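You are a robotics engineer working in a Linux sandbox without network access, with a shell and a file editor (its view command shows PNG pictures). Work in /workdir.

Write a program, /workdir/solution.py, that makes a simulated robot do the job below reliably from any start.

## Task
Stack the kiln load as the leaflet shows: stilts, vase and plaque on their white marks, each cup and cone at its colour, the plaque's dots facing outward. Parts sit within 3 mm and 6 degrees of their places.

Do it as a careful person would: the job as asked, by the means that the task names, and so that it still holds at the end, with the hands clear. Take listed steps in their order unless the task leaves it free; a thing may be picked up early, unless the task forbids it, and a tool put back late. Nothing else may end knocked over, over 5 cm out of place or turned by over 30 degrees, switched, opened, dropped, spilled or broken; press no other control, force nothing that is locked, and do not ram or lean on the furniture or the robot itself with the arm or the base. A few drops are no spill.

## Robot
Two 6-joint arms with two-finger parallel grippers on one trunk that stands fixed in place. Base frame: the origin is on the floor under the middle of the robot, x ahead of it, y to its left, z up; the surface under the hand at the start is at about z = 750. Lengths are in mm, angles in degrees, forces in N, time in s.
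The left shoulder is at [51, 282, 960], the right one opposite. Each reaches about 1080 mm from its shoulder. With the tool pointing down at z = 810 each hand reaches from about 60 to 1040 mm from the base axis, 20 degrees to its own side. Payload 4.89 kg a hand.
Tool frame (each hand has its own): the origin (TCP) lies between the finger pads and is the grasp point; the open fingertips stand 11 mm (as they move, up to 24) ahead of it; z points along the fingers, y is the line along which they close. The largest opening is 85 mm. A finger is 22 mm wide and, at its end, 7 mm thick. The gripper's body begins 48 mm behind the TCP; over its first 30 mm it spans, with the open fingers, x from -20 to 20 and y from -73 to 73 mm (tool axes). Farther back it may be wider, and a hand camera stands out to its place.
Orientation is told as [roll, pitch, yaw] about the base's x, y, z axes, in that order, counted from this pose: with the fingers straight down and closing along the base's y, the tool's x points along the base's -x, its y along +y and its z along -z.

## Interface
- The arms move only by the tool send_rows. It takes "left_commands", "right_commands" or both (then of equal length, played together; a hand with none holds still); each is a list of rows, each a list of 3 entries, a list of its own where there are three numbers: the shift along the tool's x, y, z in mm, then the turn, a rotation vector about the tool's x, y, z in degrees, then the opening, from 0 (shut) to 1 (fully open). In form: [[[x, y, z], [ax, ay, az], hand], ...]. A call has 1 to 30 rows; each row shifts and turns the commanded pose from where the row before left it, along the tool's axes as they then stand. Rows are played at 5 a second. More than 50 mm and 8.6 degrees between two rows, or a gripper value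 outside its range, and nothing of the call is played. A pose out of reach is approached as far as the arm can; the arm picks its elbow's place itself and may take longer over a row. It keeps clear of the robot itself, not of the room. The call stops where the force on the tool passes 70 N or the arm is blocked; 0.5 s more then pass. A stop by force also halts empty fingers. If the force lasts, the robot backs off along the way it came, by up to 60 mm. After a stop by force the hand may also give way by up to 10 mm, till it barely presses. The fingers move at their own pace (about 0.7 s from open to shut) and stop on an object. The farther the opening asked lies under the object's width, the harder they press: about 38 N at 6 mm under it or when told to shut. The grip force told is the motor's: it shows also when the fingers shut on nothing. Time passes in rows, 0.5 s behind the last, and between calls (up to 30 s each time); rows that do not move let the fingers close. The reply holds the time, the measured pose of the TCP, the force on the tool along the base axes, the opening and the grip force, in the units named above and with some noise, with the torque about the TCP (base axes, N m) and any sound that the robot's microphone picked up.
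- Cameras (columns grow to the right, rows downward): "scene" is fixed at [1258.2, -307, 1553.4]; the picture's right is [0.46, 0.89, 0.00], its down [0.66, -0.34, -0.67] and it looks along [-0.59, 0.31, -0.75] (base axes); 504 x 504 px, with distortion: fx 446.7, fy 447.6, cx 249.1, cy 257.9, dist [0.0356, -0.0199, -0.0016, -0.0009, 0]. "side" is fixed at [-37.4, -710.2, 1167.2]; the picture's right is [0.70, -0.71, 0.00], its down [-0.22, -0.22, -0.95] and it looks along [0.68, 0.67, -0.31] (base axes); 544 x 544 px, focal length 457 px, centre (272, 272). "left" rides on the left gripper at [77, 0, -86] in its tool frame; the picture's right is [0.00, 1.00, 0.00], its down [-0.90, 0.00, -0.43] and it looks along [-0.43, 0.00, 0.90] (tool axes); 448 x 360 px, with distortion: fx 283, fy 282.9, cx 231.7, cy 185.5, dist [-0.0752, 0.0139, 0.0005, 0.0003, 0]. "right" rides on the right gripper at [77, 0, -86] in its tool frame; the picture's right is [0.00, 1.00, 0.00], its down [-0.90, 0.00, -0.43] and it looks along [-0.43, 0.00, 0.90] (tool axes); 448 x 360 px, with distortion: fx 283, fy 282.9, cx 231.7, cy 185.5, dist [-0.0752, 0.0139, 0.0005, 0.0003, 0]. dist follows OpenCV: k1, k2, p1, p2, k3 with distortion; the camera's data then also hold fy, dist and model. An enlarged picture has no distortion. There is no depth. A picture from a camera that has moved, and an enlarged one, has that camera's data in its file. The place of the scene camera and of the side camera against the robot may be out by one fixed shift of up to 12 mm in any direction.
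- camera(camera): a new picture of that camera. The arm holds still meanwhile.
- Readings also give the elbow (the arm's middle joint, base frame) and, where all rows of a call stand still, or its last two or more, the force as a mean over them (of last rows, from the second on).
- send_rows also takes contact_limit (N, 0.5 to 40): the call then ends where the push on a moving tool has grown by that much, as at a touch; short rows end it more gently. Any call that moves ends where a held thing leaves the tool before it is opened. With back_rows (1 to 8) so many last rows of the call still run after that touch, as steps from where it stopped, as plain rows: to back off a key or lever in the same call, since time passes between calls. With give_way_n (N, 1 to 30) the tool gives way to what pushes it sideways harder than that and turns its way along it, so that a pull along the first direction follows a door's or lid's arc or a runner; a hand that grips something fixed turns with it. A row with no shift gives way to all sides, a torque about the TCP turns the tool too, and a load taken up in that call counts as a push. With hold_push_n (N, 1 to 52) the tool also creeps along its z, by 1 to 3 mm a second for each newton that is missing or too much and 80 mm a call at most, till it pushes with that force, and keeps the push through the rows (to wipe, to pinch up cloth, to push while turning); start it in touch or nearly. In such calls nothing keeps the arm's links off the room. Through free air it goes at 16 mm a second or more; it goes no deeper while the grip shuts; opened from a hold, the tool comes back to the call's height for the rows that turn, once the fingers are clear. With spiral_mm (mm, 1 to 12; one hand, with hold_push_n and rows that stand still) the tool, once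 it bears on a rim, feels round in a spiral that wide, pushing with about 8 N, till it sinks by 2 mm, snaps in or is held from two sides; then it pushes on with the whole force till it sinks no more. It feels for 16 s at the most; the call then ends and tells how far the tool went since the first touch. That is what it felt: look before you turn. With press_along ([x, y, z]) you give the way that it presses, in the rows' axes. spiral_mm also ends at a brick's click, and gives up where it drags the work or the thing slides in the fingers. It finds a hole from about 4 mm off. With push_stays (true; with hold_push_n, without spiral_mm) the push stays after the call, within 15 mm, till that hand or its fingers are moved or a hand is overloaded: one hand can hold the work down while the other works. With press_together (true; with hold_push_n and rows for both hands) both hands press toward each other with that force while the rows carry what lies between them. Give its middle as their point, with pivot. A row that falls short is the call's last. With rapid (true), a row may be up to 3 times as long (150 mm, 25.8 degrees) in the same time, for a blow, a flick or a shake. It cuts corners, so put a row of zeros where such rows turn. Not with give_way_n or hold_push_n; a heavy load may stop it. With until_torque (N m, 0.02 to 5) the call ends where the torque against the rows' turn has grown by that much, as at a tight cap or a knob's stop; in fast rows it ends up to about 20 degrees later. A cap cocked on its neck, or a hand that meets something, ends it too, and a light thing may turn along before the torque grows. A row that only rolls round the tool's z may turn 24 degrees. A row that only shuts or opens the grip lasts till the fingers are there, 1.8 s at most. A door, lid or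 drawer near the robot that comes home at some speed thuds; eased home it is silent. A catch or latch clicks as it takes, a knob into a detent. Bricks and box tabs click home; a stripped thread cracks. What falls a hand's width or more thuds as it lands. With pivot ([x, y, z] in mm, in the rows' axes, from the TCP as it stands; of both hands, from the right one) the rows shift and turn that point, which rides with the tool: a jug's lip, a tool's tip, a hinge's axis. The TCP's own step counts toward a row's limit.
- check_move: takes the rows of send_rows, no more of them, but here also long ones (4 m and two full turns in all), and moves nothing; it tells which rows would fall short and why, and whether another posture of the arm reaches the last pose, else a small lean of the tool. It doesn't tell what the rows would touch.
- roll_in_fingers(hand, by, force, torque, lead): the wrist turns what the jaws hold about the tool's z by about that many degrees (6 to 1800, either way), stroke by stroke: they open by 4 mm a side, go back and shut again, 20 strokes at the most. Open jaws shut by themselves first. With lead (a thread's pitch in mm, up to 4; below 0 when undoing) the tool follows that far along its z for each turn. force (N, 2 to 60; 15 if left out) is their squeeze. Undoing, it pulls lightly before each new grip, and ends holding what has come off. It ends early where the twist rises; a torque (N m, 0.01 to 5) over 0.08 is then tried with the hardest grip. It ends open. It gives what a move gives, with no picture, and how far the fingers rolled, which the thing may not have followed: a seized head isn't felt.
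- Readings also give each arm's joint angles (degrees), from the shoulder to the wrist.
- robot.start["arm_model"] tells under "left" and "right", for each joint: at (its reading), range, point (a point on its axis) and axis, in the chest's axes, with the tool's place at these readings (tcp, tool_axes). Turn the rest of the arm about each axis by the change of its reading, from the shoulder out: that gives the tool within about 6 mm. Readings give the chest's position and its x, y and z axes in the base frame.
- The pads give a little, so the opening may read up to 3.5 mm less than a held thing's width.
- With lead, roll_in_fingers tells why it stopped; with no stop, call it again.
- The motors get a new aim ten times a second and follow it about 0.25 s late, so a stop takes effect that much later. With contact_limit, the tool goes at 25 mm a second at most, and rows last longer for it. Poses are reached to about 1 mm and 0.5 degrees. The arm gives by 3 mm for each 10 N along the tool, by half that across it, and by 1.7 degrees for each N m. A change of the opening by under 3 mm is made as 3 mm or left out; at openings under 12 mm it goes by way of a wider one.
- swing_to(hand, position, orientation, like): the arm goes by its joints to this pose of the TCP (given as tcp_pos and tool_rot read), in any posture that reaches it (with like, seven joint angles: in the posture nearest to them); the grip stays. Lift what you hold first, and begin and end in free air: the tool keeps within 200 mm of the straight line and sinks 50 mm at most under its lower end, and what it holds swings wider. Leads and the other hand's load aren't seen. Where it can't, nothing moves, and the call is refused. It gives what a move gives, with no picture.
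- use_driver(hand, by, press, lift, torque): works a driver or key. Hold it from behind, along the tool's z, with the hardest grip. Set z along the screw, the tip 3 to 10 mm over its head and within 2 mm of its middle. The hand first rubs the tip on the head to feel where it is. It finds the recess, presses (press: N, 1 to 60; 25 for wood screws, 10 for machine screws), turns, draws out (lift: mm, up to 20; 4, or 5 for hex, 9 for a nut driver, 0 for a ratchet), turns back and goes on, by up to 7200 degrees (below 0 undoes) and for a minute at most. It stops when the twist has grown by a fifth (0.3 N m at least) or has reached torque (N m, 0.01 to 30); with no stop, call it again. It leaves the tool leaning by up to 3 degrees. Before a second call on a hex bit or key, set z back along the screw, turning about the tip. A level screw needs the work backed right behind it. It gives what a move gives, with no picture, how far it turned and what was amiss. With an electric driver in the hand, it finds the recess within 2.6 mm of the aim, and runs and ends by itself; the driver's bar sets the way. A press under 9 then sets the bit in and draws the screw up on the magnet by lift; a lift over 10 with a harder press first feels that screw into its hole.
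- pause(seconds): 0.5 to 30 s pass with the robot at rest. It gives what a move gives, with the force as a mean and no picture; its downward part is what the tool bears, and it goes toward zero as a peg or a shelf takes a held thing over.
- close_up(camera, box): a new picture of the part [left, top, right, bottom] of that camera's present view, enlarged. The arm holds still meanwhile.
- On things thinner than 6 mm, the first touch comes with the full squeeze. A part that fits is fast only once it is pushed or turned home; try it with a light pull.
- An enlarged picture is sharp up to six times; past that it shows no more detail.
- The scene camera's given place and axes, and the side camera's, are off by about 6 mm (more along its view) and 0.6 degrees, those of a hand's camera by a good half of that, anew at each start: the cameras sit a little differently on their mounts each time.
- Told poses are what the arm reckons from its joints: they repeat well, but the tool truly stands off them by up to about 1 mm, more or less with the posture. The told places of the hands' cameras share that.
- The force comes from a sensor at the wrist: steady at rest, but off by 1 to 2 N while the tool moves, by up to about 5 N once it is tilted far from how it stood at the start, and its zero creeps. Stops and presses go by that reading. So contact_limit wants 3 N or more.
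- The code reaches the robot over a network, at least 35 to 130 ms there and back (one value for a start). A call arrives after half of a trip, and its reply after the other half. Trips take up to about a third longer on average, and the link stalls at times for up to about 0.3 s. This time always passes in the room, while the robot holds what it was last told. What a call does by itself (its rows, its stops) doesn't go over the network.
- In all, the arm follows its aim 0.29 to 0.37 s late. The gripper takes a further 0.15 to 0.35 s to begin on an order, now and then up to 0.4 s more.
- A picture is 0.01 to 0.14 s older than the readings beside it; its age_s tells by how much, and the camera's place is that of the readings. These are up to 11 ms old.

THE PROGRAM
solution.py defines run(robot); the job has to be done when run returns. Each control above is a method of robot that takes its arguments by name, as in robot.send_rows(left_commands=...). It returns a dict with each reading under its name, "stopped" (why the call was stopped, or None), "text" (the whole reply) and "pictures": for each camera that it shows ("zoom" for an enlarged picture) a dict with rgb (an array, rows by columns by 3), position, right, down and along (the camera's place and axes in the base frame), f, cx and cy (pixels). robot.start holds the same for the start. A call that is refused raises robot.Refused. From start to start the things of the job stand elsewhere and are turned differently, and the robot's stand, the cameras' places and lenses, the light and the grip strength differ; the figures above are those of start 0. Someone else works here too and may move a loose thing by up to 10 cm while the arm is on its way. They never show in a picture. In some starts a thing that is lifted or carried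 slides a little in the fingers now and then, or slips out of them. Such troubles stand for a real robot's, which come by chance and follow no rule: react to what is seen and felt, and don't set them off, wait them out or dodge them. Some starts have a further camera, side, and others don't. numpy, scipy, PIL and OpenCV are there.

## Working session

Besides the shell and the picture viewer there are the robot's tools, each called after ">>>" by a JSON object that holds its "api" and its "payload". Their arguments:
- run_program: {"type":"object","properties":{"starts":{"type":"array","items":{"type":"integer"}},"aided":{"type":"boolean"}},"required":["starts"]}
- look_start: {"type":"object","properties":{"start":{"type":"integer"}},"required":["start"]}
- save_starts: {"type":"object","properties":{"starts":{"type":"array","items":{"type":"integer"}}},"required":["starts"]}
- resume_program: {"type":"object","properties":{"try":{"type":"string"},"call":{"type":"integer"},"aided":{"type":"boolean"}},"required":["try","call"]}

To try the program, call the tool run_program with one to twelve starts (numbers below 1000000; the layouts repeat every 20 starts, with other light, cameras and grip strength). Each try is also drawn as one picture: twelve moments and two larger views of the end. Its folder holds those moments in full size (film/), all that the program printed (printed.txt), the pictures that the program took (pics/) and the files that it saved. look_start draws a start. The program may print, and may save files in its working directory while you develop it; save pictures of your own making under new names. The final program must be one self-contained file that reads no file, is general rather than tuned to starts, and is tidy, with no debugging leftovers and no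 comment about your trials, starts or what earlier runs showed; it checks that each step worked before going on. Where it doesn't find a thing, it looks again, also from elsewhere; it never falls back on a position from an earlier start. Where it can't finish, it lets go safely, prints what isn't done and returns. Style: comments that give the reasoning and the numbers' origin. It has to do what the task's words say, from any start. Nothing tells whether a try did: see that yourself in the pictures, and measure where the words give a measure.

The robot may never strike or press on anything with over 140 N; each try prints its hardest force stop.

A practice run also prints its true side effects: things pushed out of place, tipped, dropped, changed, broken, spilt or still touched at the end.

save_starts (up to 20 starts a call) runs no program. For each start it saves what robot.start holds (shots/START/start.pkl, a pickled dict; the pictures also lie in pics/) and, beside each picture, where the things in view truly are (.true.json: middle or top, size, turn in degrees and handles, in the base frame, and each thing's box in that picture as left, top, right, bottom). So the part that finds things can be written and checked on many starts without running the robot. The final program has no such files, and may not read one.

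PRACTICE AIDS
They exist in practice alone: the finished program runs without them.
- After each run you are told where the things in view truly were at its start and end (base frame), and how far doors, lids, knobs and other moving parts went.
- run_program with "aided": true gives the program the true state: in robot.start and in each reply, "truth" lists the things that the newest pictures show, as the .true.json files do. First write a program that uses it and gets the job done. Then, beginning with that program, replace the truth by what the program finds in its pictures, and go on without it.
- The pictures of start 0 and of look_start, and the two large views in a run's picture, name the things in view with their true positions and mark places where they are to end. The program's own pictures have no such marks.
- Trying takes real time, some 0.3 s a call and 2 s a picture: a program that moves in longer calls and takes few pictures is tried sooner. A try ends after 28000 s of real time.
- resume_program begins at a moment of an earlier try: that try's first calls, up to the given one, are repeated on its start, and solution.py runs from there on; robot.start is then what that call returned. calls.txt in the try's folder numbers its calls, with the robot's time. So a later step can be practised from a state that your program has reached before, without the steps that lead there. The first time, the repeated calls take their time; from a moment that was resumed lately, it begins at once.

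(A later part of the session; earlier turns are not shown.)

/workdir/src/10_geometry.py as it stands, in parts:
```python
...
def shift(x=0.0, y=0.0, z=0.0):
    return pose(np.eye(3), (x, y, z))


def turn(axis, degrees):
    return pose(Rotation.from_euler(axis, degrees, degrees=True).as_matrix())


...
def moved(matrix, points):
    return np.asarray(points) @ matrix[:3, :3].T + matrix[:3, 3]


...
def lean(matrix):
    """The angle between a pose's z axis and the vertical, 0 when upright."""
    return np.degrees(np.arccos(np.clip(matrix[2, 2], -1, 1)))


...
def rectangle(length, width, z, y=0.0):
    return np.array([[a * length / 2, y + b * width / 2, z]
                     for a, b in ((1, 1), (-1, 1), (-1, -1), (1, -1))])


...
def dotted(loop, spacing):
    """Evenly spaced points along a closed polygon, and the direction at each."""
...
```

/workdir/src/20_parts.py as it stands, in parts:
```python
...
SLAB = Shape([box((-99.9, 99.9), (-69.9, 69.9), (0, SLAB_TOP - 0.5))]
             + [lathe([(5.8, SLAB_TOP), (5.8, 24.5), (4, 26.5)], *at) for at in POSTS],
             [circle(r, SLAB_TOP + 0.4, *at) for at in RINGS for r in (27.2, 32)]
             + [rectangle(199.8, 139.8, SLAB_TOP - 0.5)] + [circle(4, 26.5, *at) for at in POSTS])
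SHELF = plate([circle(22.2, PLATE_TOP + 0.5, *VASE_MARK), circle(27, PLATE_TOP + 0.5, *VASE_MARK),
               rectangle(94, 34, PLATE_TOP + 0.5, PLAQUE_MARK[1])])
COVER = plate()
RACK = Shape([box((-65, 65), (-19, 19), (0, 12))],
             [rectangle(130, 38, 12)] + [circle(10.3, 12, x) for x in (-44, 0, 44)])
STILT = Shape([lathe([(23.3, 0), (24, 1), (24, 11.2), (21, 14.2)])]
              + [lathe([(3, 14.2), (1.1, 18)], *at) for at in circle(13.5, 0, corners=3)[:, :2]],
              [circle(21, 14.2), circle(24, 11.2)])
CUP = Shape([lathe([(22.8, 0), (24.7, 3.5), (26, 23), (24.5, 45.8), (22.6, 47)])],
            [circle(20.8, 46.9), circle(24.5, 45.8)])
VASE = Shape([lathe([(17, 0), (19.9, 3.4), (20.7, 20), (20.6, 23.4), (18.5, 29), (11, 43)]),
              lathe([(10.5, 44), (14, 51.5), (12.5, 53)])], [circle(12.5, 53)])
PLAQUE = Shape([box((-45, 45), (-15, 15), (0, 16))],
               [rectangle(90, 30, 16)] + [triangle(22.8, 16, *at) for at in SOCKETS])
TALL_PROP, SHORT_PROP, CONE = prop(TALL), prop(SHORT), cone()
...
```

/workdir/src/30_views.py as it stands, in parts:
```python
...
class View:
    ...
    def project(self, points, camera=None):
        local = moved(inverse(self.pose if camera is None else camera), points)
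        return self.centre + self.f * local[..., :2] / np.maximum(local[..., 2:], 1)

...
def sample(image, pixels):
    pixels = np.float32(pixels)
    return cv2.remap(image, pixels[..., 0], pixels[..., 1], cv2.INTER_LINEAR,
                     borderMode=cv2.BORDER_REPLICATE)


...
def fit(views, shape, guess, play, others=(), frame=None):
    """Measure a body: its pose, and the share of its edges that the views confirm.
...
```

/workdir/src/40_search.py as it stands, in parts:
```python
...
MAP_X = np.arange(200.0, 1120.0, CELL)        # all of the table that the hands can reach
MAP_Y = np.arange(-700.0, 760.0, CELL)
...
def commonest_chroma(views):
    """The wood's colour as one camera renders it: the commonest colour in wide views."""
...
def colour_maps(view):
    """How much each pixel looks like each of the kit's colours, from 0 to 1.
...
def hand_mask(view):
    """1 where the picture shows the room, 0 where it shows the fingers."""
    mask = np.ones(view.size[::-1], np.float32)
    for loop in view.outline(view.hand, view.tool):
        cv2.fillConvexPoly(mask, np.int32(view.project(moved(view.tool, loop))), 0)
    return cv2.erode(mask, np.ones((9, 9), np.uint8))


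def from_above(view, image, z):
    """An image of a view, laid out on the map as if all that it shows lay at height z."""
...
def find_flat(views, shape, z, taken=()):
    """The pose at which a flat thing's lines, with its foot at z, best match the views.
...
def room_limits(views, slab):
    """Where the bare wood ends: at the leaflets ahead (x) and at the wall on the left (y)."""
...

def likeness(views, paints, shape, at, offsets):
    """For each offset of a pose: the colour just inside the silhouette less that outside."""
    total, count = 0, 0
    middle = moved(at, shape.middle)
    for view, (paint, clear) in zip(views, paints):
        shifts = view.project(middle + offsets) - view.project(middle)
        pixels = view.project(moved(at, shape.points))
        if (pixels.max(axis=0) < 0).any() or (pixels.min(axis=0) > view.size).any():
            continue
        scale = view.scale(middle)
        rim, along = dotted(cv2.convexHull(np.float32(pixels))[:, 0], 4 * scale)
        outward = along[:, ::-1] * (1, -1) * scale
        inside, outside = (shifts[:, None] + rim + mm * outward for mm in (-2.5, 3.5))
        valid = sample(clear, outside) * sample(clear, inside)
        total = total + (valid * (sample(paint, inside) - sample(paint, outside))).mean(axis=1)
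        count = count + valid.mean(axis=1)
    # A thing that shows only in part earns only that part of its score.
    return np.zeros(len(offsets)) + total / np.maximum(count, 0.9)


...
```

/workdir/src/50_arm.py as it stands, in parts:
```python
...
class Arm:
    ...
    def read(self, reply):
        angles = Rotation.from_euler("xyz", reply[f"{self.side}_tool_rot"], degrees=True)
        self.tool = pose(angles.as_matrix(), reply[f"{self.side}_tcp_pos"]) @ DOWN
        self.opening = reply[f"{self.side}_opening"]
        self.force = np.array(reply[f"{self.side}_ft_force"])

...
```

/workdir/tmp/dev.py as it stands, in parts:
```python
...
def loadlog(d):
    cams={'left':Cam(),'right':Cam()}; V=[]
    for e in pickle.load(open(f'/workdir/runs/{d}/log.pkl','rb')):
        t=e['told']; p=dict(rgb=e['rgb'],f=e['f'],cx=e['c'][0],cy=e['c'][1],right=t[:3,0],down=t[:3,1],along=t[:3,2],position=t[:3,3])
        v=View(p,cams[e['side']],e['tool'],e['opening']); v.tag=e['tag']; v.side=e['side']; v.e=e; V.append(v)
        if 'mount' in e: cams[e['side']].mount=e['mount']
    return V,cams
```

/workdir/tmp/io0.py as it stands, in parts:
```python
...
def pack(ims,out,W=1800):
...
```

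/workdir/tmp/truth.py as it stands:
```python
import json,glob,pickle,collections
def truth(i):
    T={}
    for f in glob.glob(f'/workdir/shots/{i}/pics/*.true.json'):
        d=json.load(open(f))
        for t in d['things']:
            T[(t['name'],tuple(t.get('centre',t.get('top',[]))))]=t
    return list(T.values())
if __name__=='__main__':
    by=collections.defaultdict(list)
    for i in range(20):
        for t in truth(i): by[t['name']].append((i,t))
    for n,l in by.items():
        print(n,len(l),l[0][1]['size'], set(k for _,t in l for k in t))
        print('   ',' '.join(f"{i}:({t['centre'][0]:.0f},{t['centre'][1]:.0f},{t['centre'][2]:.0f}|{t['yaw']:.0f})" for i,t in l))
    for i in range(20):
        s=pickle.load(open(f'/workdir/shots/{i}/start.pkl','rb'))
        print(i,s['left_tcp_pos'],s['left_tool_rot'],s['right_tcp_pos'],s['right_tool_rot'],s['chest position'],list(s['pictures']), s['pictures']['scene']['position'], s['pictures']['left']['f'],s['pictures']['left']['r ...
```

```bash
cd /workdir && python3 - <<'E'
s=open('src/40_search.py').read()
a=s.index('def likeness(')
s=s[:a]+'''class Survey:
    """Wide views in which to look for parts by their colour and outline."""

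    def __init__(self, views):
        self.views = views
        self.colours = [colour_maps(view) for view in views]
        self.clear = [hand_mask(view) for view in views]
        for clear in self.clear:
            clear[[0, -1]] = clear[:, [0, -1]] = 0

    def explain(self, points):
        """Take no more notice of the colours within the outline of these points."""
        for view, colours in zip(self.views, self.colours):
            outline = np.int32(cv2.convexHull(np.float32(view.project(points))))
            for paint in colours.values():
                cv2.fillConvexPoly(paint, outline, 0)

    def likeness(self, colour, shape, at, offsets):
        """For each offset of a pose: the colour just inside the silhouette less that outside."""
        total, count = 0, 0
        middle = moved(at, shape.middle)
        for view, colours, clear in zip(self.views, self.colours, self.clear):
            if abs(view.project(middle) / view.size - 0.5).max() > 0.5:
                continue
            shifts = view.project(middle + offsets) - view.project(middle)
            scale = view.scale(middle)
            outline = cv2.convexHull(np.float32(view.project(moved(at, shape.points))))[:, 0]
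            rim, along = dotted(outline, 4 * scale)
            outward = along[:, ::-1] * (1, -1) * scale
            inside, outside = (shifts[:, None] + rim + mm * outward for mm in (-2.5, 3.5))
            valid = sample(clear, outside) * sample(clear, inside)
            contrast = sample(colours[colour], inside) - sample(colours[colour], outside)
            total, count = total + (valid * contrast).mean(axis=1), count + valid.mean(axis=1)
        # A thing that shows only in part earns only that part of its score.
        return np.zeros(len(offsets)) + total / np.maximum(count, 0.9)

    def spots(self, colour, z):
        """Places at a height where all views that see them show this colour, the best first."""
        seen = sum(from_above(view, clear, z) for view, clear in zip(self.views, self.clear))
        share = sum(from_above(view, colours[colour] * clear, z)
                    for view, colours, clear in zip(self.views, self.colours, self.clear))
        share = cv2.GaussianBlur(share / np.maximum(seen, 0.5), (0, 0), 2.5)
        peaks = (share > 0.15) & (share >= cv2.dilate(share, np.ones((13, 13), np.uint8)))
        cells = sorted(zip(*np.nonzero(peaks)), key=lambda cell: -share[cell])
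        return [np.array([MAP_X[i], MAP_Y[j]]) for j, i in cells]

    def match(self, colour, shape, rest, spot, ground, others):
        """The best (score, pose) of a shape near a spot, resting in one way on the ground."""
        steps = np.arange(-24, 25, 3.0)
        offsets = np.array(list(itertools.product(steps, steps, [0])))
        span = 360 if lean(rest) % 180 > 1 else {PLAQUE: 180, CONE: 120}.get(shape, 1)
        trials = []
        for yaw in range(0, span, 15):
            at = turn("z", yaw) @ rest
            at = shift(*(spot - moved(at, shape.middle)[:2]), ground) @ at
            scores = self.likeness(colour, shape, at, offsets)
            trials.append((scores.max(), shift(*offsets[scores.argmax()]) @ at))
        likeness, at = max(trials, key=lambda trial: trial[0])
        if likeness < 0.2:
            return 0.0, at
        middle = moved(at, shape.middle)
        views = sorted(self.views, key=lambda v: abs(v.project(middle) / v.size - 0.5).max())[:4]
        at, quality = fit(views, shape, at, (4, 4, 0, 0, 0, 15 if span > 1 else 0), others,
                          shift(*middle))
        return (likeness + quality) / 2, at
'''
open('src/40_search.py','w').write(s)
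E
cd tmp; cat > t2.py <<'E'
from dev import *
NAME={TALL_PROP:'tall',SHORT_PROP:'short',CUP:'cup',VASE:'vase',CONE:'cone',PLAQUE:'plaque',STILT:'stilt'}
KEY={TALL_PROP:80,SHORT_PROP:60,CUP:40,VASE:30,CONE:25,PLAQUE:14,STILT:13}
for s in map(int,sys.argv[1:]):
    V,cams=loadlog(f'009_start{s}'); V=[v for v in V if v.tag=='survey']; t=time.time()
    for c in cams.values(): c.wood=commonest_chroma([v for v in V if v.camera is c])
    slab,q0=find_flat(V,SLAB,750); lim=room_limits(V,slab)
    shelf,q1=find_flat(V,SHELF,772,[slab]); cover,q2=find_flat(V,COVER,772,[slab,shelf]); rack,q3=find_flat(V,RACK,750,[slab,shelf,cover])
    print('start',s,np.array(lim)-slab[:2,3],np.round([q0,q1,q2,q3],2),f'{time.time()-t:.0f}s')
    T=truth(s%20); S=Survey(V)
    S.explain(moved(slab,rectangle(156,70,20))); S.explain(moved(shelf,rectangle(200,140,9)));S.explain(moved(cover,rectangle(200,140,9)))
    ok=lambda p:p[0]<lim[0]-10 and slab[1,3]-580<p[1]<lim[1]-15 and p[0]>slab[0,3]-420
    txt=''
    for col,sh in (('terracotta',SHORT_PROP),('terracotta',PLAQUE),('pale',TALL_PROP),('pale',STILT),('pink',CUP),('pink',CONE),('blue',CUP),('green',VASE),('green',CONE),('yellow',CONE)):
        F=[S.match(col,sh,np.eye(4),p,750,[]) for p in [p for p in S.spots(col,750+KEY[sh]) if ok(p)][:10]]
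        acc=[];txt+=f' |{col[:2]} {NAME[sh]}'
        for sc,at in sorted(F,key=lambda f:-f[0]):
            m=moved(at,sh.middle)
            if sc<0.25 or any(np.linalg.norm(m[:2]-a[:2])<15 for a in acc): continue
            acc.append(m)
            d=min([np.linalg.norm(np.array(x['centre'][:2])-m[:2]) for x in T if NAME[sh] in x['name']])
            txt+=f" {sc*100:.0f}"+('' if d<4 else f"[{d:.0f}]" if d<15 else "?")
    print(txt,f'{time.time()-t:.0f}s')
E
export OMP_NUM_THREADS=1 OPENBLAS_NUM_THREADS=1; (python3 t2.py 20 21 22 23 24 25 > o1 2>&1 &  python3 t2.py 26 27 28 29 30 31 > o2 2>&1; wait); cat o1 o2
```

```text
start 20 [228. 598.] [0.77 0.76 0.7  0.56] 12s
 |te short 84 84 73 |te plaque 79 |pa tall |pa stilt 74 72 28? 27? |pi cup 74 |pi cone 74[4] 38? |bl cup 66 |gr vase 84 30? |gr cone 90? 39? |ye cone 90[5] 14s
start 21 [230. 598.] [0.78 0.81 0.72 0.52] 12s
 |te short 87 86 81 31? 29? |te plaque 73 |pa tall 26? |pa stilt |pi cup 82 |pi cone 79[6] 39? 34? |bl cup 73 |gr vase 87 27? |gr cone 79? 42? |ye cone 86[5] 15s
start 22 [226. 600.] [0.77 0.82 0.69 0.62] 13s
 |te short 92 81 79 27? |te plaque 67 28? |pa tall |pa stilt 74 73 30? |pi cup 85 |pi cone 70 34? |bl cup 80 |gr vase 76 |gr cone 88? 42? |ye cone 87[5] 16s
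start 23 [228. 600.] [0.79 0.8  0.71 0.63] 13s
 |te short 90 88 87 32? 27? |te plaque 89 50? |pa tall 40? 34? |pa stilt 78 78 30? |pi cup 90 |pi cone 83[8] 33? |bl cup 74 |gr vase 88 |gr cone 89? 39? |ye cone 90[7] 15s
start 24 [226. 598.] [0.78 0.77 0.74 0.54] 13s
 |te short 86 85 82 26? |te plaque 79 |pa tall |pa stilt 79 74 29? |pi cup 84 |pi cone 76[5] 33? |bl cup 77 |gr vase 84 |gr cone 75? 39? |ye cone 82 15s
start 25 [226. 596.] [0.77 0.78 0.7  0.61] 12s
 |te short 87 87 82 32? |te plaque 76 25? |pa tall |pa stilt 80 74 38? 33? 26? |pi cup 88 |pi cone 86[4] 33? |bl cup 84 |gr vase 87 |gr cone 88? 43? |ye cone 86 14s
start 26 [228. 600.] [0.79 0.82 0.68 0.62] 12s
 |te short 87 87 84 |te plaque 66 |pa tall |pa stilt 81 72 33? |pi cup 88 |pi cone 84[5] 37? |bl cup 77 |gr vase 82 31? |gr cone 83? 48? |ye cone 79[7] 14s
start 27 [226. 598.] [0.8  0.78 0.67 0.63] 12s
 |te short 87 82 80 37? |te plaque 68 |pa tall |pa stilt 78 75 27? |pi cup 85 |pi cone 71 30? |bl cup 85 |gr vase 71 |gr cone 85? 48? |ye cone 79 15s
start 28 [228. 600.] [0.77 0.8  0.72 0.58] 13s
 |te short 84 84 81 33? |te plaque 76 27? |pa tall |pa stilt 78 77 30? |pi cup 93 |pi cone 80[5] 33? |bl cup 75 |gr vase 76 |gr cone 77? 35? |ye cone 79 16s
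start 29 [230. 598.] [0.79 0.8  0.69 0.63] 13s
 |te short 83 81 79 28? |te plaque 77 |pa tall |pa stilt 78 77 36? 28? |pi cup 81 |pi cone 82 31? |bl cup 84 |gr vase 78 |gr cone 89? 43? |ye cone 80 15s
start 30 [226. 596.] [0.8  0.72 0.68 0.64] 12s
 |te short 91 87 81 26? |te plaque 83 31? |pa tall |pa stilt 82 79 45? 35? 26? |pi cup 83 |pi cone 34? 34[15] |bl cup 74 |gr vase 85 |gr cone 90? 41? |ye cone 91[5] 15s
start 31 [230. 600.] [0.78 0.78 0.71 0.64] 12s
 |te short 91 89 82 33? |te plaque 77 33? |pa tall |pa stilt 82 74 31? |pi cup 92 |pi cone 90 32? |bl cup 79 |gr vase 87 |gr cone 93? 40? |ye cone 88 15s
```

```bash
cd /workdir && python3 - <<'E'
s=open('src/40_search.py').read()
s=s.replace('''        share = cv2.GaussianBlur(share / np.maximum(seen, 0.5), (0, 0), 2.5)
        peaks = (share > 0.15) & (share >= cv2.dilate(share, np.ones((13, 13), np.uint8)))
''','''        share = cv2.GaussianBlur(share / np.maximum(seen, 0.5), (0, 0), 2.5)
        # Walls and leaflets are pale too, but wider than any part: 70 mm tells them apart.
        share = cv2.morphologyEx(share, cv2.MORPH_TOPHAT, np.ones((35, 35), np.uint8))
        peaks = (share > 0.15) & (share >= cv2.dilate(share, np.ones((13, 13), np.uint8)))
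''')
open('src/40_search.py','w').write(s)
E
cd tmp; cat > t3.py <<'E'
from dev import *
s=int(sys.argv[1])
V,cams=loadlog(f'009_start{s}'); V=[v for v in V if v.tag=='survey']; t=time.time()
for c in cams.values(): c.wood=commonest_chroma([v for v in V if v.camera is c])
S=Survey(V); T=[np.array(t['centre'][:2]) for t in truth(s%20) if 'tall' in t['name']]
sp=S.spots('pale',830)
print(len(sp),[(i,p) for i,p in enumerate(sp) if min(np.linalg.norm(p-t) for t in T)<20])
for t in T: print(S.match('pale',TALL_PROP,np.eye(4),t,750,[])[0], S.likeness('pale',TALL_PROP,shift(*t,750),np.zeros((1,3))))
pack([np.uint8(v.rgb[:,:,::-1]) for v in V[:4]]+[cv2.cvtColor(np.uint8(c['pale']*255),cv2.COLOR_GRAY2BGR) for c in S.colours[:4]],'a.png')
E
python3 t3.py 22
```

```text
1023 [(107, array([568., 166.])), (114, array([568., 116.])), (209, array([ 516., -104.]))]
0.6867152026524843 [0.58]
0.7150612157445477 [0.64]
0.7579685889885974 [0.68]
```

```bash
cd /workdir && python3 - <<'E'
s=open('src/40_search.py').read()
s=s.replace('''        share = cv2.GaussianBlur(share / np.maximum(seen, 0.5), (0, 0), 2.5)
        # Walls and leaflets are pale too, but wider than any part: 70 mm tells them apart.
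        share = cv2.morphologyEx(share, cv2.MORPH_TOPHAT, np.ones((35, 35), np.uint8))
        peaks = (share > 0.15) & (share >= cv2.dilate(share, np.ones((13, 13), np.uint8)))
''','''        share = cv2.GaussianBlur(share / np.maximum(seen, 0.5), (0, 0), 3)
        # Walls and leaflets are pale too, but run on for longer than a part does.
        share -= np.max([cv2.morphologyEx(share, cv2.MORPH_OPEN, np.ones(size, np.uint8))
                         for size in ((55, 1), (1, 55))], axis=0)
        peaks = (share > 0.12) & (share >= cv2.dilate(share, np.ones((13, 13), np.uint8)))
''')
open('src/40_search.py','w').write(s)
E
cd tmp; cat > t3.py <<'E'
from dev import *
for s in range(20,32):
  V,cams=loadlog(f'009_start{s}'); V=[v for v in V if v.tag=='survey']; t=time.time()
  for c in cams.values(): c.wood=commonest_chroma([v for v in V if v.camera is c])
  S=Survey(V); slab=shift(*{20:(700,0),21:(650,100),22:(700,0),23:(800,0),24:(650,0),25:(650,100),29:(750,0),30:(700,100),31:(750,0)}.get(s,(700,0)),750)@turn('z',-90)
  ok=lambda p:p[0]<slab[0,3]+216 and slab[1,3]-580<p[1]<slab[1,3]+583 and p[0]>slab[0,3]-420
  o=[]
  for n,z in(('tall',830),('stilt',763)):
    T=[np.array(t['centre'][:2]) for t in truth(s%20) if n in t['name']]
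    sp=[p for p in S.spots('pale',z) if ok(p)]
    o+=[len(sp),[i for i,p in enumerate(sp) if min(np.linalg.norm(p-t) for t in T)<20]]
  print(s,o)
E
python3 t3.py
```

```text
20 [28, [0, 1, 2], 20, [0, 1]]
21 [38, [0, 1, 2], 29, [4, 6]]
22 [28, [0, 2, 3], 39, [0, 1]]
23 [26, [1, 3, 4], 29, [1, 6, 8]]
24 [34, [0, 1, 3], 24, [0, 1]]
25 [25, [0, 2, 3], 32, [0, 1]]
26 [25, [0, 1, 4], 21, [0, 1]]
27 [33, [1, 2, 3], 43, [0, 3]]
28 [35, [0, 1, 4], 36, [0, 1]]
29 [30, [0, 1, 6], 27, [0, 1]]
30 [27, [0, 2, 3], 28, [0, 1]]
31 [38, [0, 1, 6], 26, [0, 1]]
```

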